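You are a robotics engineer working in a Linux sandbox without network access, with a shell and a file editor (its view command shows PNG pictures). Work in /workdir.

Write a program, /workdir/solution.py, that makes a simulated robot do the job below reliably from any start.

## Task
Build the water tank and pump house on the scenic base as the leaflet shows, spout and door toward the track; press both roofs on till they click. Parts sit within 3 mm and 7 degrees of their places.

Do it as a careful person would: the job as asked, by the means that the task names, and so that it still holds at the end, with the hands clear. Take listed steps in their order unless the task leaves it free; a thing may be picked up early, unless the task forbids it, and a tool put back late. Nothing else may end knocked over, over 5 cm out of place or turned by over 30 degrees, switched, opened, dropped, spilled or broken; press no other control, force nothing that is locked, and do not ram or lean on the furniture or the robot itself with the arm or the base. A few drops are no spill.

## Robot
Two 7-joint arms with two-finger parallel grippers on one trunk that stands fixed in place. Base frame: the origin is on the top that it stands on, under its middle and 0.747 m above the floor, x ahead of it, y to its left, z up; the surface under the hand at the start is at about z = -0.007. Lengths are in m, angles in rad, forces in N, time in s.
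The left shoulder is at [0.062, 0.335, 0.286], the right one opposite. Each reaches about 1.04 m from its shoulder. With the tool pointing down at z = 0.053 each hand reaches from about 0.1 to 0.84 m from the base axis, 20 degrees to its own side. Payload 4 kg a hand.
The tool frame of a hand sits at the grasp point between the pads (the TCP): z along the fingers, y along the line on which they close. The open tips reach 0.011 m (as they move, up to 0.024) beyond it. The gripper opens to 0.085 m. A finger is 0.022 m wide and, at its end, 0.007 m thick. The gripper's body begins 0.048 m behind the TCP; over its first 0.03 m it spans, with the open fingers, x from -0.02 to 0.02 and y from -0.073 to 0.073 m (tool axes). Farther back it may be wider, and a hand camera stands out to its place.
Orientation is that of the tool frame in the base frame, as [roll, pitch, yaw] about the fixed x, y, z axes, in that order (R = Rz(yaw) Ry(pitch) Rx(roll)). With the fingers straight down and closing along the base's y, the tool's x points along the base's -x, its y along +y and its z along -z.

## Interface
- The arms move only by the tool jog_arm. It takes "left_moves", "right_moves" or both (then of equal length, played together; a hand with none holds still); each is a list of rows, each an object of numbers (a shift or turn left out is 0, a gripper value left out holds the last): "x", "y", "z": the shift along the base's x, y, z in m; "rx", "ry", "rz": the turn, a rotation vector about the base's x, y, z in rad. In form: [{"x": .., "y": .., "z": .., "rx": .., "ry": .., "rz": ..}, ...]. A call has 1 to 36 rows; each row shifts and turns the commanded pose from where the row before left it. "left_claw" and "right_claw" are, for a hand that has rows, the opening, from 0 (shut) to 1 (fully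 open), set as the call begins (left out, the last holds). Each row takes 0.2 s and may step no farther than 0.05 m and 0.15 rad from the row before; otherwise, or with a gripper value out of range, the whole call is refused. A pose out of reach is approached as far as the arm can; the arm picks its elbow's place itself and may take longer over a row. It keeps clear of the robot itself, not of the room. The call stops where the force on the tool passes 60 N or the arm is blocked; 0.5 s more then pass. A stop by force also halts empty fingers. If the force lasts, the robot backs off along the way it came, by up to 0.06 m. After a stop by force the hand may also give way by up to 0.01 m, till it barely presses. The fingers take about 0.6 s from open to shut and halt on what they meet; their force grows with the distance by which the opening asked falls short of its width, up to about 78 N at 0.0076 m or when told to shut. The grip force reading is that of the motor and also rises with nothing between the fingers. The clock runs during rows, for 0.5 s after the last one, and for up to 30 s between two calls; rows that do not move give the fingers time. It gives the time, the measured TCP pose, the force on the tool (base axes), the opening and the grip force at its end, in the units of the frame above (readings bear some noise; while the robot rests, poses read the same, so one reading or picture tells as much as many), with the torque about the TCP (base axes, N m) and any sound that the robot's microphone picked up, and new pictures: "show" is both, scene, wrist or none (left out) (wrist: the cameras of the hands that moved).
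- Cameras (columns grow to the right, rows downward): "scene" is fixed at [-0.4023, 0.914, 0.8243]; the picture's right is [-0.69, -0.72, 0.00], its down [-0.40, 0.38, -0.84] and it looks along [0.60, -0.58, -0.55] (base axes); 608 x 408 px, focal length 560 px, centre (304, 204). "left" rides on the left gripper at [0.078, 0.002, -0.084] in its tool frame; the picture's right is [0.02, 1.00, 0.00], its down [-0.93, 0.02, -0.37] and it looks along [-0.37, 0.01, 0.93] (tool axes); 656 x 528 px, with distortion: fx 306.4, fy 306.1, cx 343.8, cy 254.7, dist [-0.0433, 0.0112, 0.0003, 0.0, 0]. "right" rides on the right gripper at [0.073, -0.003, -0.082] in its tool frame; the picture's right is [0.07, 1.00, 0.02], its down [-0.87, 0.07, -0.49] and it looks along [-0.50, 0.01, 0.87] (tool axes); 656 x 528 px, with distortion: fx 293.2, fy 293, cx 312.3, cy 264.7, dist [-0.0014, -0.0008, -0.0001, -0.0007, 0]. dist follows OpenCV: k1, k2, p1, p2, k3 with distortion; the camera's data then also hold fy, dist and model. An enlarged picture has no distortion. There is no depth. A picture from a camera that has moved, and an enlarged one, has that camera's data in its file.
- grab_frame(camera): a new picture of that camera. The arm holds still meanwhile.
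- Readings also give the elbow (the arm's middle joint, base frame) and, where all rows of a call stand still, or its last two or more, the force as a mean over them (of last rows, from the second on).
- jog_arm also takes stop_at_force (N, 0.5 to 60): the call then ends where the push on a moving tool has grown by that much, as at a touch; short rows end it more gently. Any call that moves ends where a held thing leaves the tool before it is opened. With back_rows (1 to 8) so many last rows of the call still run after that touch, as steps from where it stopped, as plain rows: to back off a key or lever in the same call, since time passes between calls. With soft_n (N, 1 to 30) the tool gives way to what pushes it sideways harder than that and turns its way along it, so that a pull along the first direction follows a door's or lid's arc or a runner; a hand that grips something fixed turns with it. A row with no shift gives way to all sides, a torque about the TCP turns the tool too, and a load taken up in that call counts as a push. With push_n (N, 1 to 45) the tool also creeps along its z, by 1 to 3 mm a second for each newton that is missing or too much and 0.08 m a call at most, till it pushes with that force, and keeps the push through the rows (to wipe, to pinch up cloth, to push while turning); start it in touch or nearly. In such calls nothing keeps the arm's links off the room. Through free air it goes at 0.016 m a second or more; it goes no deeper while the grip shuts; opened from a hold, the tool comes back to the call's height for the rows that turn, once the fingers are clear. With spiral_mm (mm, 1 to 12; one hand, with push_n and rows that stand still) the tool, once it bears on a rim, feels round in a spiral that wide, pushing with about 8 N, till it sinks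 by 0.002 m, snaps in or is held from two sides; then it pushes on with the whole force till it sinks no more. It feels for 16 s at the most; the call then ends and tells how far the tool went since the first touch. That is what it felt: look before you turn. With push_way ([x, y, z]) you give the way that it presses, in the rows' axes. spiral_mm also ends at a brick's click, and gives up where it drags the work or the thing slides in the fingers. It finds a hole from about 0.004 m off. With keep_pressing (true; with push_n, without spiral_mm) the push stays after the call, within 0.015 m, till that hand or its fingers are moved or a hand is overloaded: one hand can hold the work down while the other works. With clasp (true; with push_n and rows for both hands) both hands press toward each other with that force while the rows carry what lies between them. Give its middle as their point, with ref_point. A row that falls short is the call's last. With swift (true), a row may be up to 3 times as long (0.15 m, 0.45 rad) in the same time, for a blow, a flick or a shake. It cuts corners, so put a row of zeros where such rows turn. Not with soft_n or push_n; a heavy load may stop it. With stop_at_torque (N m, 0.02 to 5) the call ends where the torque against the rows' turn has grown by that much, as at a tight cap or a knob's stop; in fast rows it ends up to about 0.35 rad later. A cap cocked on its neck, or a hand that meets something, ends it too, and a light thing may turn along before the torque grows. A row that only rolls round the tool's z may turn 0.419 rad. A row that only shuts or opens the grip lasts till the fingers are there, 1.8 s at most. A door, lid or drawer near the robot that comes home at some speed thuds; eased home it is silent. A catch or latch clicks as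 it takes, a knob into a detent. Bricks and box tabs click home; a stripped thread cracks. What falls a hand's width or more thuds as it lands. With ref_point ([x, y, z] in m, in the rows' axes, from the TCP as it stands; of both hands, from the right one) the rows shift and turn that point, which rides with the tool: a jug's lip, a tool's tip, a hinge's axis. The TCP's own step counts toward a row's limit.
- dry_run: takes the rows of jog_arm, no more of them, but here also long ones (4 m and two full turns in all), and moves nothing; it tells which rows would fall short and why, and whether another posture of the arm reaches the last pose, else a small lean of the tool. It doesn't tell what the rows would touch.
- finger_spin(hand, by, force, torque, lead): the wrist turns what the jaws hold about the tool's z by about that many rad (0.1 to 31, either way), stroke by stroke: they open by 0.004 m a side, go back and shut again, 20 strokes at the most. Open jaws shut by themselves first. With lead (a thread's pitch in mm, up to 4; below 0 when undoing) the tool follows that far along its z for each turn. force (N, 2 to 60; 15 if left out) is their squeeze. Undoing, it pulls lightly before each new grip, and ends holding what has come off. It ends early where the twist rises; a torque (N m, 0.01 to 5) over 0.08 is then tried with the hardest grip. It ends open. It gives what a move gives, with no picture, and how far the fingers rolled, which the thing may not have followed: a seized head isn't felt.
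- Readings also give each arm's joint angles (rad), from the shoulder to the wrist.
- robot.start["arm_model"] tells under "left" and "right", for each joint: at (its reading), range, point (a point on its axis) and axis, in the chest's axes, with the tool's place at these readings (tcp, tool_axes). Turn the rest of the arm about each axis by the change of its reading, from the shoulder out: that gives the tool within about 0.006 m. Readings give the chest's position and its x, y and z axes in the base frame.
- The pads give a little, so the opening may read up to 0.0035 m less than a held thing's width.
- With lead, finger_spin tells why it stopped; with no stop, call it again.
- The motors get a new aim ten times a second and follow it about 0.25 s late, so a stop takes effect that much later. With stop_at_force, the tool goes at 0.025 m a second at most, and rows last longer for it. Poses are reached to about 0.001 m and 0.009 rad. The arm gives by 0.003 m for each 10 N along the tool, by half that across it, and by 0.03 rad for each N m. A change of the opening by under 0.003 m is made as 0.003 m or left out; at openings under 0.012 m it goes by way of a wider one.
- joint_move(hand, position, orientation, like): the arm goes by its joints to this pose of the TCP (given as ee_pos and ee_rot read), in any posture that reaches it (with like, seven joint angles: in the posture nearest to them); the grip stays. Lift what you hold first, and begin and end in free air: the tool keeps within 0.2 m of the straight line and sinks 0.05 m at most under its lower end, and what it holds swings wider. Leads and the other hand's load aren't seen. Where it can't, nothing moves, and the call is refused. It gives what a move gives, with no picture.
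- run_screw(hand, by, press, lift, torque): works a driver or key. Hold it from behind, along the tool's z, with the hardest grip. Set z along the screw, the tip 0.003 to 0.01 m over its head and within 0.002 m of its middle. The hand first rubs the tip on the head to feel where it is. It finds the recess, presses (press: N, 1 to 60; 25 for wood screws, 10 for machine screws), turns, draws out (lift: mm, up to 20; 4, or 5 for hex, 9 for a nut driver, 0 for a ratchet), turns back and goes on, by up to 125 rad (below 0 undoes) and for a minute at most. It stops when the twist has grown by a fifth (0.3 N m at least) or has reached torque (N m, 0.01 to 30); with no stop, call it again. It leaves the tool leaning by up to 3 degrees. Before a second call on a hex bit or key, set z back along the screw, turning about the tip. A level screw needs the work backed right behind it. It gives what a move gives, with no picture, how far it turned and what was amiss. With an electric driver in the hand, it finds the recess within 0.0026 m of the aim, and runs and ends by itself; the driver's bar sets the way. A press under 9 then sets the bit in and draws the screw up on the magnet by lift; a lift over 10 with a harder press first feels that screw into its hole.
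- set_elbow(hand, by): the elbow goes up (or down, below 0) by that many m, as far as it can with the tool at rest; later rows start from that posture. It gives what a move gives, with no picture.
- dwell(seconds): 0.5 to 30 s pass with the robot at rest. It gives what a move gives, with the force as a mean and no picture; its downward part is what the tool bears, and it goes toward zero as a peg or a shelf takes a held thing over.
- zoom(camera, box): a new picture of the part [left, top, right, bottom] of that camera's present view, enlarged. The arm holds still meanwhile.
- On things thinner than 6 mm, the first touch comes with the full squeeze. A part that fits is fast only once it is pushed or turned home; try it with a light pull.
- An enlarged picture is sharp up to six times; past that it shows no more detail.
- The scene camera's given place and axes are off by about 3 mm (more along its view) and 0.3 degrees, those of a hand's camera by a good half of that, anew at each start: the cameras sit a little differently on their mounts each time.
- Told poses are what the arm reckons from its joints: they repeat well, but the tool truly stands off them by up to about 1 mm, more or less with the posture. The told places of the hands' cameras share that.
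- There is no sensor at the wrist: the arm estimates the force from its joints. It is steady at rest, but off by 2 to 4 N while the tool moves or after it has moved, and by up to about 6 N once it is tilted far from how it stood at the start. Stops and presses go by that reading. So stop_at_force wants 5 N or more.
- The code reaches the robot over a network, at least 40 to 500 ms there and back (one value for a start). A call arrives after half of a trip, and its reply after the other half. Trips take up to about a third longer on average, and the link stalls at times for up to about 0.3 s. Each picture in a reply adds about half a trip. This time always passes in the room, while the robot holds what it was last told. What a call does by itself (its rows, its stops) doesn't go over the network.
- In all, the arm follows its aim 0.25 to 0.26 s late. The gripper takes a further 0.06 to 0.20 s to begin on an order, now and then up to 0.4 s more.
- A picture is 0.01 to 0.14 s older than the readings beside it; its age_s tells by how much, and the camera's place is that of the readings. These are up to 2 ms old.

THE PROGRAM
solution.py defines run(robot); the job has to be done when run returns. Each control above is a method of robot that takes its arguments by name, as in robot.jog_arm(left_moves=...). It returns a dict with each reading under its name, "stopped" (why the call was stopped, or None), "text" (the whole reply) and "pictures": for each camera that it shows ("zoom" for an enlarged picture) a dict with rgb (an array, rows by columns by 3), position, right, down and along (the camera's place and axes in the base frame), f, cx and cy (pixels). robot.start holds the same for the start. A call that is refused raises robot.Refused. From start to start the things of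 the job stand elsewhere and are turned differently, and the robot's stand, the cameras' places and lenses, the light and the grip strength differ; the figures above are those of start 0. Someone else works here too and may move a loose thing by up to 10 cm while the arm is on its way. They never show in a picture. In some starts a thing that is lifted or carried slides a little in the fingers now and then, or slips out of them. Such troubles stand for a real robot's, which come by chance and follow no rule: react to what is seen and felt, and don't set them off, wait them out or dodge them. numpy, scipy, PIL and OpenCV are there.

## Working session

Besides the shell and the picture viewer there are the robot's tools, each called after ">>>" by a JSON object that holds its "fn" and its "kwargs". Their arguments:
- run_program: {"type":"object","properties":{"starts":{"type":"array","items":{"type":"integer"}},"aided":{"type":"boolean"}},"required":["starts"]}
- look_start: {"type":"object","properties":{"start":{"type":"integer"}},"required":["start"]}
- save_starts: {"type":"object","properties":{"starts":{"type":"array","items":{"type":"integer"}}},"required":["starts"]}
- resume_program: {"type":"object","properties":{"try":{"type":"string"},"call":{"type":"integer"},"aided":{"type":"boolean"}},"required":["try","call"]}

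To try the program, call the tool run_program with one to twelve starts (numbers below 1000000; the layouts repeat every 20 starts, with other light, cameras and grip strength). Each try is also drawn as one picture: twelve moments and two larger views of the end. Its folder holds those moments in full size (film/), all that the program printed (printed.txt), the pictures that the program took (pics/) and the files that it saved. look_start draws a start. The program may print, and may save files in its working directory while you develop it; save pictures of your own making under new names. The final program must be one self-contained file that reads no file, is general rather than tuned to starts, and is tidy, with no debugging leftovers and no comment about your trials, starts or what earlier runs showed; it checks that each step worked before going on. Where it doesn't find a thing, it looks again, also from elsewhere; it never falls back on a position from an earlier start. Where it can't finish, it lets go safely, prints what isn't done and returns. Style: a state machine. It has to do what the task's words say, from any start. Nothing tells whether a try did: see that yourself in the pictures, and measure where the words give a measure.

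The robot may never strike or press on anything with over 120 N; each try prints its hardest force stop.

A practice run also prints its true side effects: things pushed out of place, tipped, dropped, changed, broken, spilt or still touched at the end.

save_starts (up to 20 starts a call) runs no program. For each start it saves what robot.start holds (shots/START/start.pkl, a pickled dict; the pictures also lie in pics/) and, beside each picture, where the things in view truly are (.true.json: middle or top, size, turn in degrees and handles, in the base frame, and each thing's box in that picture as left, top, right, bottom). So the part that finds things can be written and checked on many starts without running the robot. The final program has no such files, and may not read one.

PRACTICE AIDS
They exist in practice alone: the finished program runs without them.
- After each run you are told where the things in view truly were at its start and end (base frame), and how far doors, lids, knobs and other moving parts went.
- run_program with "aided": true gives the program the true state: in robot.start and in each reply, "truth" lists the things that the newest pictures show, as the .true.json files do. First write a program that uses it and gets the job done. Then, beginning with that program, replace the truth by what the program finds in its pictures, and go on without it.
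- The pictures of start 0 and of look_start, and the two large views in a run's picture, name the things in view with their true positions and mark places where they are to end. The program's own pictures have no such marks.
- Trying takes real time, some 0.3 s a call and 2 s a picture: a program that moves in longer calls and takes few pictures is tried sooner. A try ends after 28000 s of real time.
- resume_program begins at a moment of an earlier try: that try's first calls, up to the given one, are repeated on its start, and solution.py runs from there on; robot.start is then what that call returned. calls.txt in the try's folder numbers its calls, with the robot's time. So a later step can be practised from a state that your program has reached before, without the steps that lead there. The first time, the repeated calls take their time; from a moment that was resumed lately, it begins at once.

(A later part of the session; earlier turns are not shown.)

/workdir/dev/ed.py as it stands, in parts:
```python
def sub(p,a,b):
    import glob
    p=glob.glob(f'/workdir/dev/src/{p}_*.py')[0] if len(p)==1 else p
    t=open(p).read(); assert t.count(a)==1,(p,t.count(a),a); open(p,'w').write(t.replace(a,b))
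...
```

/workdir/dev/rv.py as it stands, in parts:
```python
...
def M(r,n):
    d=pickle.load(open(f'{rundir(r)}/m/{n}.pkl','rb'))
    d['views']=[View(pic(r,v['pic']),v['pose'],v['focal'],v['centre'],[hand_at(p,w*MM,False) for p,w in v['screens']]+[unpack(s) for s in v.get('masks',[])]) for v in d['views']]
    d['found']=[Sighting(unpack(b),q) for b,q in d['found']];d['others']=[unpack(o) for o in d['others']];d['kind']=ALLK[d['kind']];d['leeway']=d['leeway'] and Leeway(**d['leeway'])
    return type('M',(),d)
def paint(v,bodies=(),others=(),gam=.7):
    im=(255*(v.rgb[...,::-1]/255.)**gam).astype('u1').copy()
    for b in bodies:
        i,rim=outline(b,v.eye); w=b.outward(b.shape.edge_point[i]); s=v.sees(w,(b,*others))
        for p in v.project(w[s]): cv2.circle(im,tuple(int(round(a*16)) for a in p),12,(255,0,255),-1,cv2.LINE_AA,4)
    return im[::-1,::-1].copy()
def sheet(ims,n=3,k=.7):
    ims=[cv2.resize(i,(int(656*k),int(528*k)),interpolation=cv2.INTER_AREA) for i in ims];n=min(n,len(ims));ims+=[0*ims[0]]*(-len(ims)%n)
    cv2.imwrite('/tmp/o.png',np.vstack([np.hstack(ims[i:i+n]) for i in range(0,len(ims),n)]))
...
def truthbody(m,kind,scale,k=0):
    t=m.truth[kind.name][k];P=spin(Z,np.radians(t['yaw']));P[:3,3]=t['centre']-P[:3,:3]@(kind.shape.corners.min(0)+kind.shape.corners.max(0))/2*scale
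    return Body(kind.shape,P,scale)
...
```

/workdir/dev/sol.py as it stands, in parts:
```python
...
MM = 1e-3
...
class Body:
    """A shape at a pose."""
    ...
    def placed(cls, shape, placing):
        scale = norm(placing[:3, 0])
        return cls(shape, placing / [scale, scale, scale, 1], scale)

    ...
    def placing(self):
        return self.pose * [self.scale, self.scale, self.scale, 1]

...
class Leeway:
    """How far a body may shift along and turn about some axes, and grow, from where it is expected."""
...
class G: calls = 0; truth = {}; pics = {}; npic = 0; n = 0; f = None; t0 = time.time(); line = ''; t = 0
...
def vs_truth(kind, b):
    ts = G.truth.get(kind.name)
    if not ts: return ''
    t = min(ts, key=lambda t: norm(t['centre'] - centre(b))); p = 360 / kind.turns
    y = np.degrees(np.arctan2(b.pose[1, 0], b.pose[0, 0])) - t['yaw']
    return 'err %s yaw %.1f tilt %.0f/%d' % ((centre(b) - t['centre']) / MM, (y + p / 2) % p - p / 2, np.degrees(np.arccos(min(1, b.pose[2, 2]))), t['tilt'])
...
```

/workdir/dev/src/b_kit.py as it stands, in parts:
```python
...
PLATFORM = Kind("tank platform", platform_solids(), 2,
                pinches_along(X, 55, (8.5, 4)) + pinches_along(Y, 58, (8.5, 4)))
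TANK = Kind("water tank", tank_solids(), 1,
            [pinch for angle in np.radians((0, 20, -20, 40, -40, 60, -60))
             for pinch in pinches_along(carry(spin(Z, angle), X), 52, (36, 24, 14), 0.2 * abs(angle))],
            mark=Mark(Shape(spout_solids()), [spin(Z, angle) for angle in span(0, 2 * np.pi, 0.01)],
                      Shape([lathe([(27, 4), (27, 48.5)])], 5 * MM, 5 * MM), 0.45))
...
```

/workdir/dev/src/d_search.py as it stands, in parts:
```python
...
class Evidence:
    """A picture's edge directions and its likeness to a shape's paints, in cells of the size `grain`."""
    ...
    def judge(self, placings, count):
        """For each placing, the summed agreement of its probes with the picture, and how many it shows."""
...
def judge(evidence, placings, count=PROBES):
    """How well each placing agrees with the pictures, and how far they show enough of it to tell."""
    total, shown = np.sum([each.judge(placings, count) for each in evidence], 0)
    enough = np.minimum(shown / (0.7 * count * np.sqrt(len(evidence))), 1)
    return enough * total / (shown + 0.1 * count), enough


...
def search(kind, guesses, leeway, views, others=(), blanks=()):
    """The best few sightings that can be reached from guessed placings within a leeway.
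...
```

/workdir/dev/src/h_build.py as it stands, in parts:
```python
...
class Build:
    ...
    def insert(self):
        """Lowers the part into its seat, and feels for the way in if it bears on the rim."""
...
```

View /tmp/o.png

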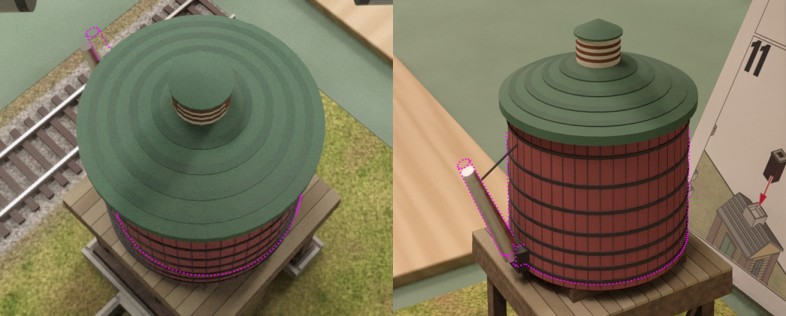

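>>> {"fn": "run_program", "kwargs": {"starts": [4,5,7,8,9,14], "aided": true}}

```text
start 4: the program ran to its end; ended at 1109 s after 563 calls; force stops 0; side effects: none; picture: runs/011_start4/film.png
truly, at the start (base frame, m): scenic base middle [0.281, -0.053, 0.024], turned -93.0 degrees; red pipe casing middle [0.233, 0.234, 0.028], turned 162.0 degrees; timber frame middle [0.229, 0.317, 0.028], turned 74.0 degrees; timber frame middle [0.22, 0.289, 0.028], turned 87.0 degrees; tank platform middle [0.329, 0.325, 0.008], turned 91.0 degrees; water tank middle [0.324, 0.234, 0.026], turned 179.0 degrees; white model ladder middle [0.215, 0.17, 0.053], turned -93.0 degrees; door wall middle [0.216, -0.283, 0.02], turned -24.0 degrees; two-window wall middle [0.26, -0.287, 0.02], turned 126.0 degrees; end wall middle [0.223, -0.388, 0.02], turned 34.0 degrees; end wall middle [0.229, -0.417, 0.02], turned -146.0 degrees; brick chimney middle [0.261, -0.336, 0.013], turned 173.0 degrees; round green roof middle [0.325, 0.155, 0.017], turned -75.0 degrees; grey gabled roof middle [0.295, -0.406, 0.015], turned 32.0 degrees; water stop leaflet middle [0.506, 0.014, 0.128], turned -94.0 degrees; pump house parts board middle [0.27, -0.337, 0.006], turned -93.0 degrees
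truly, at the end (base frame, m): scenic base middle [0.28, -0.054, 0.024], turned -93.0 degrees; red pipe casing middle [0.298, 0.009, 0.042], turned 177.0 degrees; timber frame middle [0.297, -0.013, 0.043], turned -93.0 degrees; timber frame middle [0.299, 0.032, 0.043], turned 87.0 degrees; tank platform middle [0.299, 0.009, 0.071], turned 87.0 degrees; water tank middle [0.29, 0.009, 0.098], turned -91.0 degrees; white model ladder middle [0.296, -0.03, 0.067], turned -93.0 degrees; door wall middle [0.278, -0.128, 0.034], turned -93.0 degrees; two-window wall middle [0.317, -0.129, 0.034], turned 87.0 degrees; end wall middle [0.299, -0.103, 0.034], turned 177.0 degrees; end wall middle [0.296, -0.154, 0.034], turned 178.0 degrees; brick chimney middle [0.297, -0.129, 0.081], turned 177.0 degrees; round green roof middle [0.299, 0.009, 0.132], turned -100.0 degrees; grey gabled roof middle [0.298, -0.129, 0.061], turned 87.0 degrees; pump house parts board middle [0.27, -0.337, 0.006], turned -93.0 degrees; water tank parts board middle [0.265, 0.248, 0.003], turned -93.0 degrees
align: the water tank would not line up with its seat
viewpoint: there is no clear way
The water tank and the pump house are built.
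real 1375 s, cpu 149 s, 563 calls, 161 pictures

start 5: the program ran to its end; ended at 804 s after 415 calls; force stops 0; side effects: none; picture: runs/011_start5/film.png
truly, at the start (base frame, m): scenic base middle [0.31, 0.02, 0.019], turned -96.0 degrees; red pipe casing middle [0.245, 0.298, 0.023], turned -73.0 degrees; timber frame middle [0.292, 0.397, 0.023], turned 97.0 degrees; timber frame middle [0.28, 0.364, 0.023], turned 85.0 degrees; tank platform middle [0.403, 0.402, 0.003], turned -150.0 degrees; water tank middle [0.345, 0.336, 0.021], turned -84.0 degrees; white model ladder middle [0.271, 0.246, 0.048], turned -95.0 degrees; door wall middle [0.207, -0.208, 0.015], turned 78.0 degrees; two-window wall middle [0.269, -0.226, 0.015], turned 83.0 degrees; end wall middle [0.216, -0.293, 0.015], turned 168.0 degrees; end wall middle [0.206, -0.341, 0.015], turned 48.0 degrees; brick chimney middle [0.244, -0.169, 0.008], turned 13.0 degrees; round green roof middle [0.367, 0.252, 0.012], turned 170.0 degrees; grey gabled roof middle [0.342, -0.276, 0.01], turned 95.0 degrees; water stop leaflet middle [0.512, -0.061, 0.123], turned -96.0 degrees; water tank parts board middle [0.323, 0.322, -0.002], turned -95.0 degrees
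truly, at the end (base frame, m): scenic base middle [0.31, 0.02, 0.019], turned -96.0 degrees; red pipe casing middle [0.331, 0.081, 0.037], turned -6.0 degrees; timber frame middle [0.329, 0.059, 0.037], turned -96.0 degrees; timber frame middle [0.333, 0.103, 0.037], turned -95.0 degrees; tank platform middle [0.331, 0.081, 0.065], turned 84.0 degrees; water tank middle [0.322, 0.081, 0.091], turned -95.0 degrees; white model ladder middle [0.327, 0.042, 0.062], turned -96.0 degrees; door wall middle [0.297, -0.153, -0.007], turned -15.0 degrees; two-window wall middle [0.269, -0.226, 0.015], turned 83.0 degrees; end wall middle [0.216, -0.293, 0.015], turned 168.0 degrees; end wall middle [0.206, -0.341, 0.015], turned 48.0 degrees; brick chimney middle [0.244, -0.169, 0.008], turned 13.0 degrees; round green roof middle [0.331, 0.081, 0.125], turned 128.0 degrees; grey gabled roof middle [0.342, -0.277, 0.01], turned 95.0 degrees; pump house parts board middle [0.259, -0.269, 0.002], turned -102.0 degrees; water stop leaflet middle [0.512, -0.061, 0.123], turned -96.0 degrees
viewpoint: there is no clear way
carry: stopped (right hand): the held thing left the tool; the commanded pose is now the measured one
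take: the fingers missed the door wall
take: the fingers missed the door wall
take: the fingers missed the door wall
debug stop  | r c1.5 w4+12 z24 o2 t15 | r c10.1 w44+12 z30 o1 t90 HANDOVER | r c10.6 w44+12 z30 o1 t90 HANDOVER | r c9.2 w44+12 z30 o1 t90 HANDOVER
real 1005 s, cpu 159 s, 415 calls, 121 pictures

start 7: the program ran to its end; ended at 1091 s after 576 calls; force stops 0; side effects: none; picture: runs/011_start7/film.png
truly, at the start (base frame, m): scenic base middle [0.375, 0.004, 0.023], turned -103.0 degrees; red pipe casing middle [0.364, 0.293, 0.027], turned -95.0 degrees; timber frame middle [0.389, 0.4, 0.027], turned 77.0 degrees; timber frame middle [0.36, 0.334, 0.027], turned 67.0 degrees; tank platform middle [0.458, 0.383, 0.007], turned 83.0 degrees; water tank middle [0.456, 0.298, 0.025], turned 51.0 degrees; white model ladder middle [0.351, 0.236, 0.052], turned -103.0 degrees; door wall middle [0.271, -0.193, 0.019], turned 77.0 degrees; two-window wall middle [0.316, -0.206, 0.019], turned 83.0 degrees; end wall middle [0.248, -0.28, 0.019], turned 161.0 degrees; end wall middle [0.224, -0.333, 0.019], turned 168.0 degrees; brick chimney middle [0.33, -0.277, 0.013], turned 19.0 degrees; round green roof middle [0.458, 0.171, 0.016], turned 164.0 degrees; grey gabled roof middle [0.401, -0.187, 0.014], turned 37.0 degrees; water stop leaflet middle [0.598, 0.049, 0.127], turned -100.0 degrees; water tank parts board middle [0.413, 0.303, 0.002], turned -103.0 degrees
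truly, at the end (base frame, m): scenic base middle [0.375, 0.004, 0.023], turned -103.0 degrees; red pipe casing middle [0.403, 0.062, 0.041], turned -13.0 degrees; timber frame middle [0.398, 0.04, 0.042], turned -103.0 degrees; timber frame middle [0.408, 0.083, 0.042], turned -103.0 degrees; tank platform middle [0.404, 0.061, 0.069], turned -103.0 degrees; water tank middle [0.394, 0.063, 0.096], turned -102.0 degrees; white model ladder middle [0.394, 0.024, 0.066], turned 77.0 degrees; door wall middle [0.36, -0.068, 0.033], turned 77.0 degrees; two-window wall middle [0.397, -0.076, 0.033], turned 77.0 degrees; end wall middle [0.384, -0.048, 0.033], turned 167.0 degrees; end wall middle [0.373, -0.097, 0.033], turned 168.0 degrees; brick chimney middle [0.379, -0.073, 0.08], turned -13.0 degrees; round green roof middle [0.403, 0.061, 0.13], turned 143.0 degrees; grey gabled roof middle [0.378, -0.072, 0.06], turned 77.0 degrees; water tank parts board middle [0.413, 0.303, 0.002], turned -103.0 degrees; pump house parts board middle [0.293, -0.261, 0.006], turned -109.0 degrees
take: the fingers missed the tank platform
The water tank and the pump house are built.
real 1362 s, cpu 154 s, 576 calls, 167 pictures

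start 8: the program ran to its end; ended at 1205 s after 613 calls; force stops 0; side effects: none; picture: runs/011_start8/film.png
truly, at the start (base frame, m): scenic base middle [0.35, 0.032, 0.025], turned -87.0 degrees; red pipe casing middle [0.216, 0.331, 0.028], turned 36.0 degrees; timber frame middle [0.253, 0.414, 0.029], turned 93.0 degrees; timber frame middle [0.238, 0.376, 0.029], turned 94.0 degrees; tank platform middle [0.331, 0.41, 0.009], turned 165.0 degrees; water tank middle [0.339, 0.32, 0.027], turned -64.0 degrees; white model ladder middle [0.263, 0.249, 0.052], turned -87.0 degrees; door wall middle [0.295, -0.222, 0.02], turned 156.0 degrees; two-window wall middle [0.349, -0.217, 0.02], turned 90.0 degrees; end wall middle [0.301, -0.304, 0.02], turned -127.0 degrees; end wall middle [0.313, -0.318, 0.02], turned 48.0 degrees; brick chimney middle [0.366, -0.311, 0.014], turned -21.0 degrees; round green roof middle [0.35, 0.254, 0.018], turned 97.0 degrees; grey gabled roof middle [0.401, -0.233, 0.016], turned -47.0 degrees; water stop leaflet middle [0.566, 0.096, 0.129], turned -82.0 degrees; water tank parts board middle [0.303, 0.329, 0.004], turned -87.0 degrees
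truly, at the end (base frame, m): scenic base middle [0.35, 0.032, 0.025], turned -87.0 degrees; red pipe casing middle [0.361, 0.094, 0.042], turned -177.0 degrees; timber frame middle [0.362, 0.072, 0.042], turned -87.0 degrees; timber frame middle [0.36, 0.116, 0.042], turned -86.0 degrees; tank platform middle [0.361, 0.094, 0.069], turned 94.0 degrees; water tank middle [0.353, 0.093, 0.095], turned -86.0 degrees; white model ladder middle [0.363, 0.056, 0.066], turned -87.0 degrees; end wall middle [0.373, -0.015, 0.034], turned -177.0 degrees; end wall middle [0.376, -0.063, 0.034], turned 3.0 degrees; brick chimney middle [0.374, -0.039, 0.08], turned 4.0 degrees; round green roof middle [0.362, 0.093, 0.128], turned 75.0 degrees; grey gabled roof middle [0.374, -0.039, 0.06], turned 93.0 degrees; water tank parts board middle [0.302, 0.329, 0.004], turned -87.0 degrees; pump house parts board middle [0.347, -0.262, 0.008], turned -94.0 degrees; water stop leaflet middle [0.566, 0.096, 0.129], turned -82.0 degrees
inspect: there is no clear way
carry: stopped (right hand): the held thing left the tool; the commanded pose is now the measured one
The water tank and the pump house are built.
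real 1472 s, cpu 174 s, 613 calls, 176 pictures

start 9: the program ran to its end; ended at 1000 s after 560 calls; force stops 0; side effects: none; picture: runs/011_start9/film.png
truly, at the start (base frame, m): scenic base middle [0.327, 0.009, 0.021], turned -92.0 degrees; red pipe casing middle [0.201, 0.309, 0.018], turned -62.0 degrees; timber frame middle [0.26, 0.41, 0.024], turned 85.0 degrees; timber frame middle [0.261, 0.321, 0.024], turned 69.0 degrees; tank platform middle [0.349, 0.445, 0.003], turned -178.0 degrees; water tank middle [0.336, 0.293, 0.022], turned 103.0 degrees; white model ladder middle [0.26, 0.236, 0.048], turned -92.0 degrees; door wall middle [0.238, -0.223, 0.016], turned 41.0 degrees; two-window wall middle [0.275, -0.219, 0.016], turned 45.0 degrees; end wall middle [0.244, -0.298, 0.017], turned -43.0 degrees; end wall middle [0.257, -0.332, 0.017], turned -127.0 degrees; brick chimney middle [0.306, -0.24, 0.01], turned -100.0 degrees; round green roof middle [0.33, 0.219, 0.014], turned -31.0 degrees; grey gabled roof middle [0.333, -0.181, 0.012], turned -92.0 degrees; water stop leaflet middle [0.541, 0.093, 0.126], turned -95.0 degrees; water tank parts board middle [0.305, 0.31, 0.001], turned -92.0 degrees
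truly, at the end (base frame, m): scenic base middle [0.327, 0.009, 0.021], turned -92.0 degrees; red pipe casing middle [0.342, 0.069, 0.038], turned 89.0 degrees; timber frame middle [0.342, 0.047, 0.038], turned -92.0 degrees; timber frame middle [0.343, 0.09, 0.038], turned -92.0 degrees; tank platform middle [0.342, 0.068, 0.064], turned 88.0 degrees; water tank middle [0.333, 0.068, 0.089], turned -91.0 degrees; white model ladder middle [0.342, 0.032, 0.061], turned -92.0 degrees; door wall middle [0.327, -0.06, 0.03], turned -91.0 degrees; end wall middle [0.345, -0.037, 0.03], turned -1.0 degrees; end wall middle [0.344, -0.084, 0.03], turned 178.0 degrees; brick chimney middle [0.345, -0.06, 0.074], turned -92.0 degrees; round green roof middle [0.341, 0.068, 0.121], turned -54.0 degrees; grey gabled roof middle [0.344, -0.061, 0.055], turned -92.0 degrees; water tank parts board middle [0.305, 0.31, 0.001], turned -92.0 degrees; pump house parts board middle [0.301, -0.265, 0.004], turned -86.0 degrees; water stop leaflet middle [0.541, 0.093, 0.126], turned -95.0 degrees
viewpoint: there is no clear way
viewpoint: there is no clear way
The water tank and the pump house are built.
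real 1281 s, cpu 148 s, 560 calls, 163 pictures

start 14: the program ran to its end; ended at 1129 s after 586 calls; force stops 0; side effects: none; picture: runs/011_start14/film.png
truly, at the start (base frame, m): scenic base middle [0.37, 0.01, 0.017], turned -102.0 degrees; red pipe casing middle [0.287, 0.32, -0.001], turned 77.0 degrees; timber frame middle [0.38, 0.399, 0.02], turned 78.0 degrees; timber frame middle [0.37, 0.353, 0.02], turned 78.0 degrees; tank platform middle [0.49, 0.4, 0.0], turned 27.0 degrees; water tank middle [0.445, 0.214, 0.018], turned 62.0 degrees; white model ladder middle [0.347, 0.246, 0.043], turned -102.0 degrees; door wall middle [0.27, -0.231, 0.013], turned 126.0 degrees; two-window wall middle [0.223, -0.217, 0.013], turned 84.0 degrees; end wall middle [0.213, -0.269, 0.013], turned 116.0 degrees; end wall middle [0.193, -0.315, 0.013], turned 135.0 degrees; brick chimney middle [0.228, -0.162, 0.007], turned -93.0 degrees; round green roof middle [0.434, 0.313, 0.01], turned -151.0 degrees; grey gabled roof middle [0.367, -0.277, 0.003], turned 166.0 degrees; water tank parts board middle [0.404, 0.309, -0.003], turned -102.0 degrees; water stop leaflet middle [0.601, 0.029, 0.123], turned -104.0 degrees
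truly, at the end (base frame, m): scenic base middle [0.37, 0.009, 0.017], turned -102.0 degrees; red pipe casing middle [0.396, 0.064, 0.033], turned -102.0 degrees; timber frame middle [0.391, 0.043, 0.033], turned -102.0 degrees; timber frame middle [0.4, 0.084, 0.033], turned -102.0 degrees; tank platform middle [0.396, 0.064, 0.059], turned -102.0 degrees; water tank middle [0.387, 0.066, 0.084], turned -102.0 degrees; white model ladder middle [0.388, 0.029, 0.056], turned -102.0 degrees; door wall middle [0.358, -0.057, 0.026], turned 78.0 degrees; end wall middle [0.38, -0.038, 0.026], turned 168.0 degrees; end wall middle [0.37, -0.084, 0.026], turned 168.0 degrees; brick chimney middle [0.375, -0.061, 0.069], turned 168.0 degrees; round green roof middle [0.396, 0.064, 0.115], turned -170.0 degrees; grey gabled roof middle [0.375, -0.061, 0.05], turned -102.0 degrees; water tank parts board middle [0.404, 0.309, -0.003], turned -102.0 degrees; pump house parts board middle [0.258, -0.268, 0.001], turned -110.0 degrees
The water tank and the pump house are built.
real 1440 s, cpu 169 s, 586 calls, 170 pictures
```

```bash
cd /workdir
cd runs; n=$(grep -n "left the tool" 011_start5/log.txt | head -1 | cut -d: -f1); sed -n "$((n-9)),$((n+42))p" 011_start5/log.txt | cut -c1-170
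```

```text
TAKE call 330 t=611 real=803 door wall
    331 joi r   -> [ 209.6 -192.6   89.5] F[ 1.1 -2.1  1.5] w85.1 g0   
  m134 sight door wall g1 p101+1 q=0.72 0.72 0.72 0.72 moved [0.  0.5 0.2] [ 0.   0.3 -0.2] err [-0.5  0.   1.1] yaw 0.0 tilt 0/0
    334 jog r  right_claw=0.19 -> [ 209.8 -192.6   89.8] F[ 1.1 -2.1  1.4] w16.5 g0   
    335 jog r [ -0.9  -5.8 -23.8] stop_at_force=12.00 -> [ 208.5 -198.3   65.8] F[0.6 0.7 2.9] w16.5 g0   
    336 jog r [ -0.8  -5.1 -19.1] stop_at_force=8.00 -> [ 208.  -203.    46.5] F[1.5 0.6 2.4] w16.5 g0   
    337 jog r  right_claw=0.00 -> [ 208.  -203.    46.5] F[1.5 0.7 2.6] w4.3 g83   
    339 jog r [ 0.  0. 40.] stop_at_force=12.00 -> [ 207.8 -203.1   86.7] F[ 1.   0.  -0.3] w4.3 g83   
CARRY call 339 t=628 real=817 door wall
    340 joi r   -> [ 256.4 -120.3  136.1] F[-0.8 -0.5  0.7] w0.0 g62  (right hand): the held thing left the tool; the commanded pose is now the measured one {'stopped (ri
RECOVER call 340 t=632 real=822 door wall
    342 jog r [ 0.  0. 50.]  -> [ 255.7 -121.1  186.1] F[ 0.3  0.1 -3.3] w0.0 g63   
SURVEY call 342 t=635 real=824 door wall
    343 joi r   -> [ 380.1 -400.4  280. ] F[-1.6 -0.4 -0.4] w0.0 g62   
    344 jog l  left_claw=1.00 -> [380.  400.1 280.1] F[ 1.1  0.7 -0.4] w84.8 g0   
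    345 joi l   -> [366.2  88.5 301.5] F[2.7 1.3 0.1] w84.8 g0   
    351 joi l   -> [239.   31.8 302.4] F[ 2.6  1.7 -0.3] w84.8 g0   
  m135 sight door wall g30000 p102+8 q=0.39 0.39 0.36  err [-7.8 16.1 22.7] yaw 89.6 tilt 3/90
  m136 sight door wall g24 p102+8 q=0.52 0.52 0.51  err [-7.  14.5 20.4] yaw -0.2 tilt 90/90
  m137 sight door wall g30000 p102+8 q=0.86 0.86 0.86  err [-1.   0.3  0.9] yaw -0.2 tilt 91/90
  m138 sight door wall g24 p102+8 q=0.76 0.76 0.76  err [-1.   0.5  1.2] yaw 0.1 tilt 91/90
  m139 sight door wall g30000 p102+8 q=0.49 0.48 0.38  err [ 84.3 234.   35.9] yaw -83.2 tilt 4/90
  m140 sight door wall g24 p102+8 q=0.37 0.36 0.34  err [ 83.5 233.6  35.9] yaw 77.3 tilt 88/90
  m141 sight door wall g30000 p102+8 q=0.46 0.41 0.36  err [ 86.4 234.6  40.5] yaw 77.4 tilt 84/90
  m142 sight door wall g24 p102+8 q=0.37 0.37 0.34  err [ 84.9 233.6  42.6] yaw -78.6 tilt 91/90
CHOOSE call 356 t=655 real=866 door wall
INSPECT call 356 t=655 real=866 door wall
    357 joi l   -> [379.8 400.  279.7] F[ 0.1 -0.6 -0.9] w84.8 g0   
    358 jog r  right_claw=1.00 -> [ 380.1 -400.   279.9] F[-1.5  0.  -0.6] w85.1 g0   
    359 joi r   -> [ 296.  -172.2  152.4] F[ 0.3 -0.2  1. ] w85.1 g0   
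    362 joi r   -> [ 271.8 -147.9  155.8] F[-1.   0.1  0.4] w85.1 g0   
  m143 sight door wall g24 p110+2 q=0.76 0.76 0.76  err [-0.2 -0.6  1.1] yaw 0.3 tilt 90/90
  m144 sight house parts board g1 p112+1 q=0.73 0.73 0.73 0.73 moved [0.2 1.  0.4] [-0.  -0.   0.1] err [-1.   0.5  0.8] yaw 0.4 tilt 0/0
  m145 sight gabled roof g1 p112+1 q=0.84 0.84 0.84 moved [ 0.9  0.3 -0.5] [-0.   0.   0.2] err [-1.1  0.3  1.6] yaw -0.0 tilt 0/0
  m146 sight two-window wall g1 p111+2 q=0.69 0.69 0.69 0.48 moved [ 1.1  0.6 -0.3] [ 0.   0.  -0.3] err [0.6 0.4 2.2] yaw 0.0 tilt 0/0
  m147 sight end wall g1 p112+1 q=0.70 0.70 0.70 0.70 moved [-0.7  0.1  0.2] [-0.  -0.  -1.3] err [-0.9 -2.1 -0.6] yaw 0.1 tilt 1/0
  m148 sight chimney g1 p110+3 q=0.79 0.79 0.79 0.79 moved [ 0.   0.4 -0.2] [ 0.   0.  -0.5] err [-0.5  0.   1.6] yaw 0.1 tilt 1/0
PLAN call 365 t=695 real=901 door wall
  # r c10.1 w44+12 z30 o1 t90 HANDOVER
TAKE call 365 t=695 real=909 door wall
    366 joi r   -> [ 277.9 -137.4   60. ] F[0.5 0.4 0.7] w85.1 g0   
  m149 sight door wall g1 p113+1 q=0.84 0.84 0.84 moved [0.3 0.3 0.1] [ 0.3 -0.2 -0.1] err [ 0.1 -0.3  1.2] yaw 0.2 tilt 90/90
    369 jog r  right_claw=0.66 -> [ 277.9 -137.4   59.9] F[0.3 0.3 0.7] w56.4 g0   
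    370 jog r [  0.1  -0.1 -24.9] stop_at_force=12.00 -> [ 277.6 -137.8   35.1] F[ 2.2 -1.3  0.3] w56.4 g0   
    371 jog r [  0.3   0.4 -20.1] stop_at_force=8.00 -> [ 277.6 -137.5   15.4] F[-0.1 -1.3  3.9] w56.4 g0   
    372 jog r  right_claw=0.46 -> [ 277.8 -137.3   16.5] F[-1.1 -0.6  5.1] w39.3 g0   
    374 jog r  right_claw=0.66 -> [ 277.8 -137.3   15.5] F[-0.6 -0.9  2.7] w56.4 g0   
    375 jog r [ 0.1 -0.4 45. ]  -> [ 278.3 -138.    60.6] F[ 0.3  0.6 -1.7] w56.4 g0   
RECOVER call 375 t=721 real=926 door wall
    377 jog r [ 0.  0. 50.]  -> [ 277.6 -138.3  110.6] F[-0.4  1.4 -2.7] w56.4 g0   
CHOOSE call 377 t=724 real=928 door wall
INSPECT call 377 t=724 real=928 door wall
```

```bash
cd /workdir/runs; grep -n "^TAKE" -A9 011_start5/log.txt | tail -21 | cut -c1-150 | grep -v "joi\|0.66"; cd ../dev; python rv.py 011_start5 m143 m149 k.7; grep -B3 -A3 "^RECOVER" ../runs/011_start7/log.txt | cut -c1-150;  grep -B9 "^RECOVER" ../runs/011_start7/log.txt | head -6| cut -c1-220
```

```text
460:TAKE call 385 t=733 real=946 door wall
462-  m154 sight door wall g1 p117+1 q=0.81 0.81 0.81 0.81 moved [0.1 0.1 0.2] [ 0.3 -0.3 -0.2] err [0.1 0.  1.3] yaw -0.1 tilt 90/90
464-    390 jog r [ -0.6  -0.5 -24.4] stop_at_force=12.00 -> [ 285.3 -139.4   35.1] F[-1.1  0.4  0.6] w56.4 g0   
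465-    391 jog r [  0.7   0.4 -20. ] stop_at_force=8.00 -> [ 286.6 -139.3   15.5] F[0.  0.8 1. ] w56.4 g0   
466-    392 jog r  right_claw=0.46 -> [ 286.6 -139.2   16.7] F[-1.4  0.4  4.1] w39.3 g0   
468-    395 jog r [ 0.2  0.1 45. ]  -> [ 286.5 -139.2   60.6] F[ 0.2 -0.8 -1.2] w56.4 g0   
469-RECOVER call 395 t=761 real=964 door wall
--
481:TAKE call 405 t=775 real=985 door wall
483-  m158 sight door wall g1 p121+1 q=0.85 0.85 moved [ 0.   0.1 -0. ] [ 0.  -0.1 -0. ] err [ 0.2 -0.   1.3] yaw -0.0 tilt 90/90
485-    410 jog r [ -0.1   0.3 -25.1] stop_at_force=12.00 -> [ 293.4 -140.6   35.1] F[0.3 0.7 1.4] w56.4 g0   
486-    411 jog r [ -0.2   0.4 -20. ] stop_at_force=8.00 -> [ 293.  -140.4   14.9] F[-1.3 -0.6  0.9] w56.4 g0   
487-    412 jog r  right_claw=0.46 -> [ 293.5 -139.9   16.5] F[-1.1 -0.4  3.3] w39.3 g0   
489-    415 jog r [-0.  0. 45.]  -> [ 293.3 -140.7   60.5] F[-1.5  0.3 -0.4] w56.4 g0   
490-RECOVER call 415 t=804 real=1005 door wall
    182 jog l  left_claw=0.60 -> [461.9 384.2  30.5] F[-2.7 -0.2 10.6] w48.9 g2   
    184 jog l  left_claw=0.75 -> [461.5 384.3  30.5] F[-0.9  0.1  1.1] w64.5 g0   
    185 jog l [ 0.1  1.  45. ]  -> [460.7 385.1  71.4] F[-1.9 -0.3 -0.3] w64.5 g0   
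RECOVER call 185 t=342 real=519 tank platform
    187 jog l [ 0.  0. 50.]  -> [460.3 385.  121.3] F[-0.9 -0.6  1.5] w64.5 g0   
CHOOSE call 187 t=346 real=521 tank platform
INSPECT call 187 t=346 real=521 tank platform
TAKE call 175 t=317 real=503 tank platform
    176 joi l   -> [459.4 385.2  71. ] F[-0.1 -0.7  0.1] w85.2 g0   
  m79 sight tank platform g1 p61+1 q=0.59 0.59 0.59 0.51 moved [ 0.1 -0.8  0.6] [-0.7  0.4  0.2] err [ 1.9  0.  -1.6] yaw 89.7 tilt 2/0
    179 jog l  left_claw=0.75 -> [459.4 385.2  71.1] F[-0.3 -0.9  0.1] w64.5 g0   
    180 jog l [  0.5  -0.8 -24.8] stop_at_force=12.00 -> [459.4 384.8  46.3] F[-1.2  1.1  0.3] w64.5 g0   
    181 jog l [  0.5  -1.1 -20. ] stop_at_force=8.00 -> [460.2 383.5  26. ] F[-1.   0.9  1.9] w64.5 g0   
```

View /tmp/o.png

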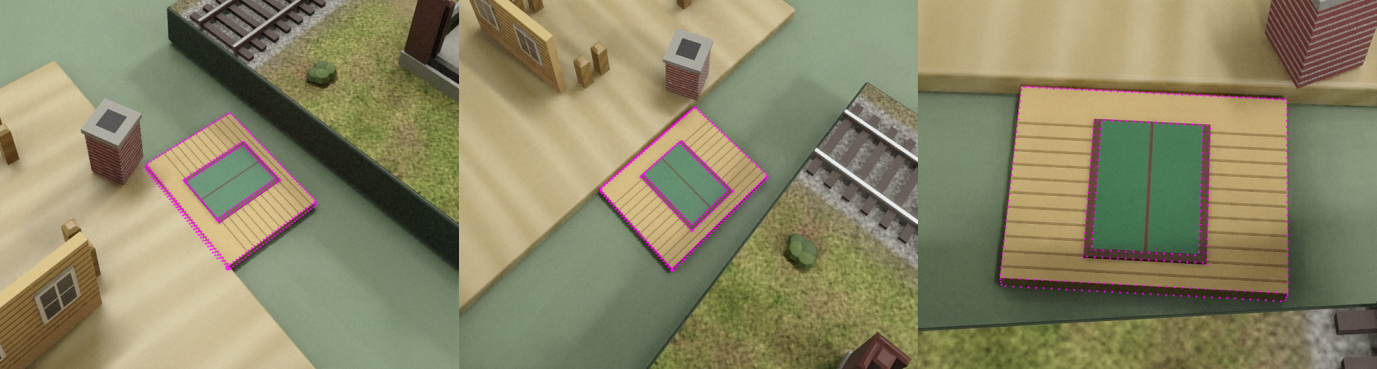

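```bash
cd /workdir/runs; grep "sight tank platform" 011_start7/log.txt | head -9 | cut -c1-150; grep -h "sight tank platform g24" 01*/log.txt | cut -c22-120; grep -B8 "^RECOVER" 011_start4/log.txt | cut -c1-170; grep -B5 "^RECOVER" 011_start8/log.txt | cut -c1-150; grep -h SUM 011*/log.txt | grep spiral; grep -A3 "^SURVEY.*" 011_start8/log.txt | tail -1 >/dev/null; grep SUM 011_start8/log.txt | tail -6
```

```text
  m10 sight tank platform g30000 p12+8 q=0.75 0.75 0.70  err [ 3.2  1.7 -5.5] yaw 88.9 tilt 2/0
  m11 sight tank platform g24 p12+8 q=0.72 0.72 0.72  err [ 3.2  2.2 -5.3] yaw 89.3 tilt 1/0
  m65 sight tank platform g1 p50+1 q=0.62 0.62 0.59 0.49 moved [-1.1 -2.   0.7] [0.  0.  0.3] err [ 2.1  0.2 -4.6] yaw 89.5 tilt 1/0
  m76 sight tank platform g24 p58+2 q=0.62 0.62 0.58  err [ 1.8  0.8 -2.2] yaw 89.5 tilt 1/0
  m79 sight tank platform g1 p61+1 q=0.59 0.59 0.59 0.51 moved [ 0.1 -0.8  0.6] [-0.7  0.4  0.2] err [ 1.9  0.  -1.6] yaw 89.7 tilt 2/0
  m80 sight tank platform g24 p62+2 q=0.66 0.66 0.57  err [ 0.5 -0.2 -0.5] yaw 0.2 tilt 1/0
  m83 sight tank platform g1 p65+1 q=0.67 0.67 0.35 0.32 moved [-0.2  0.4  1.2] [ 0.4 -0.1 -0.1] err [0.3 0.2 0.8] yaw 0.1 tilt 0/0
  m85 sight tank platform g1 p66+2 q=0.77 0.77 0.77 0.77 moved [0.3 0.8 0.5] [-0.2 -0.1 -0. ] err [-0.2  0.5  0. ] yaw -0.2 tilt 0/0
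  m88 sight tank platform g1 p68+2 q=0.85 0.85 moved [ 0.3  0.1 -0.5] [ 0.2 -0.  -0.1] err [ 0.3  0.3 -0.3] yaw 0.4 tilt 0/1
form g24 p12+8 q=0.66 0.66 0.64  err [ 0.1 -0.2 -0.9] yaw 0.6 tilt 1/0
form g24 p62+2 q=0.66 0.65  err [-0.2  0.3 -1. ] yaw 0.7 tilt 0/0
form g24 p12+8 q=0.80 0.78 0.74  err [-0.5 -0.5 -2.5] yaw -0.2 tilt 5/6
form g24 p60+2 q=0.77 0.77 0.77  err [-0.1 -0.1 -0.2] yaw -0.1 tilt 7/6
form g24 p12+8 q=0.71 0.70  err [ 1.1  1.6 -4.6] yaw -0.2 tilt 2/0
form g24 p58+2 q=0.70 0.70 0.62  err [-0.7 -0.4 -0.9] yaw 0.0 tilt 0/0
form g24 p12+8 q=0.72 0.72 0.71  err [ 4.   3.6 -6.9] yaw -89.1 tilt 8/7
form g24 p67+2 q=0.69 0.69 0.68  err [ 0.7  1.9 -1.2] yaw 0.1 tilt 7/7
form g24 p12+8 q=0.70 0.69 0.69  err [ 1.   1.7 -4.5] yaw -0.1 tilt 2/0
form g24 p58+2 q=0.71 0.62 0.61  err [-0.5 -0.4 -0.4] yaw -0.0 tilt 0/0
form g24 p12+8 q=0.75 0.75 0.75  err [-0.8 -0.1 -0.4] yaw -0.5 tilt 1/0
form g24 p58+2 q=0.76 0.76  err [-0.1 -0.2  0.2] yaw -0.2 tilt 1/0
form g24 p12+8 q=0.72 0.72 0.72  err [ 3.2  2.2 -5.3] yaw 89.3 tilt 1/0
form g24 p58+2 q=0.62 0.62 0.58  err [ 1.8  0.8 -2.2] yaw 89.5 tilt 1/0
form g24 p62+2 q=0.66 0.66 0.57  err [ 0.5 -0.2 -0.5] yaw 0.2 tilt 1/0
form g24 p12+8 q=0.69 0.69 0.69  err [ 1.5  1.1 -3.2] yaw -0.1 tilt 1/0
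form g24 p58+2 q=0.63 0.63 0.59  err [ 1.   1.3 -0.2] yaw -0.1 tilt 1/0
form g24 p12+8 q=0.74 0.74 0.74  err [-0.2  0.  -4.3] yaw -87.8 tilt 5/6
form g24 p62+2 q=0.74 0.63 0.63  err [-0.3 -0.5 -1.7] yaw 0.0 tilt 7/6
  m92 sight scenic base g1 p73+1 q=0.70 0.70 0.70 0.69 moved [-0.2 -1.7  0.6] [-0.   0.   0.3] err [-0.6 -1.9  0.9] yaw 0.5 tilt 0/0
  m93 sight water tank g1 p72+2 q=0.81 0.80 0.80 moved [-1.2 -0.3 -0.9] [-0.2  0.1  0.5] err [ 0.6 -0.6  0.6] yaw 0.5 tilt 0/0
ALIGN call 230 t=418 real=583 water tank
    231 jog l [  0.1  -2.8 -14.2] stop_at_force=12.00 -> [298.3   7.  133.6] F[-0.7 -0.7  0.1] w53.6 g30   
  m94 register tank platform g1 p74+1 q=0.55 moved [0.1 0.6 0.2] [-0.  0. -0.] err [ 0.7 -0.2  0.6] yaw 0.5 tilt 0/0
  m95 register tank platform g1 p75+1 q=0.61 moved [-0.4 -0.2 -0.5] [-0.  0. -0.] err [ 0.2 -1.  -0.1] yaw 0.5 tilt 0/0
  m96 sight water tank g1 p74+2 q=0.77 0.77 0.77 moved [ 0.7 -0.6  0.7] [-0.3 -0.3  1.5] err [-2.7 -7.6  0.9] yaw 50.1 tilt 1/1
  # miss 63.7
RECOVER call 234 t=424 real=590 water tank
  m74 sight timber frame g1 p56+2 q=0.76 0.76 0.76 0.76 moved [ 0.3 -0.4  0.3] [-0.  -0.2  0. ] err [1.6 0.5 0.7] yaw 0.5 tilt 0/0
  # check q0.76 [ 0.3 -0.4  0.3] 0.3
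SUM timber frame | l c1.4 w52+12 z38 o2 t15 | miss 0.8 | short 0.0 | check q0.76 [ 0.3 -0.4  0.3] 0.3
CHOOSE call 172 t=347 real=530 tank platform
INSPECT call 172 t=347 real=530 tank platform
RECOVER call 172 t=347 real=530 tank platform
--
    458 jog r [  0.5   0.  -20.3] stop_at_force=8.00 -> [ 313.4 -318.6   50.5] F[ 1.6 -0.5  1.3] w16.3 g0   
    459 jog r  right_claw=0.00 -> [ 313.5 -318.6   50.7] F[ 1.6 -0.5  1.4] w4.6 g62   
    461 jog r [ 0.  0. 40.] stop_at_force=12.00 -> [ 313.  -318.5   90.7] F[ 1.4 -1.   0.4] w4.6 g62   
CARRY call 461 t=902 real=1120 end wall
    462 joi r   -> [ 377.9 -216.1  136.4] F[ 0.3 -1.4  1.1] w0.0 g49  (right hand): the held thing left the tool; the commanded pose is now the measur
RECOVER call 462 t=905 real=1123 end wall
SUM chimney | r c1.3 w13+12 z11 o2 t15 | miss 1.4 | short 3.2 | spiral -1.9 | check q0.79 [-0.3 -0.2  0.1] 0.4
SUM door wall | l c0.2 w4+12 z24 o0 t0 | miss 0.9 | short 35.4 | spiral -0.4 | check q0.76 [-0.5  0.7 -0.1] 0.4
SUM end wall | r c7.2 w4+12 z24 o2 t15 | miss 1.7 | short 33.2 | spiral 5.8 | check q0.76 [-0.6  0.2 -0. ] 0.6
SUM door wall | r c0.2 w4+12 z24 o0 t0 | miss 0.9 | short 0.2 | check q0.74 [-0.1  0.1 -0. ] 0.9
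SUM two-window wall | r c0.2 w4+12 z24 o0 t0 | miss 2.7 | miss 0.6 | short 0.1 | check q0.79 [0.1 0.3 0. ] 0.4
SUM end wall | r c9.1 w4+5 z29 o0 t0 | miss 2.0 | short 0.1 | check q0.78 [0.5 0.4 0.2] 2.0
SUM end wall | r c1.6 w4+12 z24 o0 t0 | r c13.1 w32+12 z35 o0 t105 HANDOVER | miss 1.4 | short -0.0 | check q0.75 [-0.2 -0.  -0.1] 0.5
SUM gabled roof | r c0.1 w17+12 z17 o0 t0 | miss 1.4 | short 1.5 | press 15.0 0.1 | check q0.85 [-0.1  0.1  0.1] 0.3
SUM chimney | r c0.0 w13+12 z11 o0 t0 | miss 3.7 | miss 0.7 | short -0.3 | check q0.77 [-0.4 -0.2  0.1] 0.5
```

```bash
cd /workdir/dev; cat > /tmp/e.py <<'E'
import sys,re; sys.path.insert(0,'/workdir/dev')
from rv import *
m=M('011_start4',96);b=Body.placed(TANK.shape,m.guesses[0]);mk=TANK.mark
ev=[Evidence(mk.shape,replace(v,screens=v.screens+[replace(b,shape=mk.bulk)]),b.middle,.3*MM) for v in m.views];q,en=judge(ev,b.placing@np.array(mk.turns));print(q[0],en[0],q.max(),en[q.argmax()])
ims=[paint(v,[m.found[0].body]) for v in m.views]
for r,n in (('011_start7',76),('011_start7',11),('011_start14',11)):
    m=M(r,n);tb=truthbody(m,PLATFORM,m.found[0].body.scale);G.truth=m.truth
    s=search(PLATFORM,tb.placing[None],Leeway(.7,.02),m.views,m.others)[0];print(m.found[0].quality,s.quality,vs_truth(PLATFORM,s.body),tb.scale)
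    if n==76: ims+=[paint(v,[]) for v in m.views[:1]]+[paint(v,[s.body]) for v in m.views]+[paint(m.views[0],[m.found[0].body])]
sheet(ims,3,.75)
E
python /tmp/e.py; cat scales.json
```

```text
0.08822225027730193 1.0 0.23972725984837842 1.0
0.6239420152545924 0.656251023398847 err [0.17 0.05 0.05] yaw -0.5 tilt 0/0 1.0172818616640786
0.7155741648527845 0.6984232351661677 err [ 0.93 -0.52 -0.41] yaw -0.4 tilt 1/0 1.0172818629031546
0.7248823856017085 0.5934299683982038 err [ 1.71  0.34 -1.29] yaw -0.3 tilt 4/7 0.9442371033164976
[0.9278, 0.9783, 1.0214, 1.0074, 1.0321, 1.0179, 1.0183, 1.0179, 0.9962, 0.9643, 0.925, 1.0606, 0.9962, 0.9686, 0.9423, 0.9468, 0.9282, 0.9359, 1.0214, 0.9249]
```

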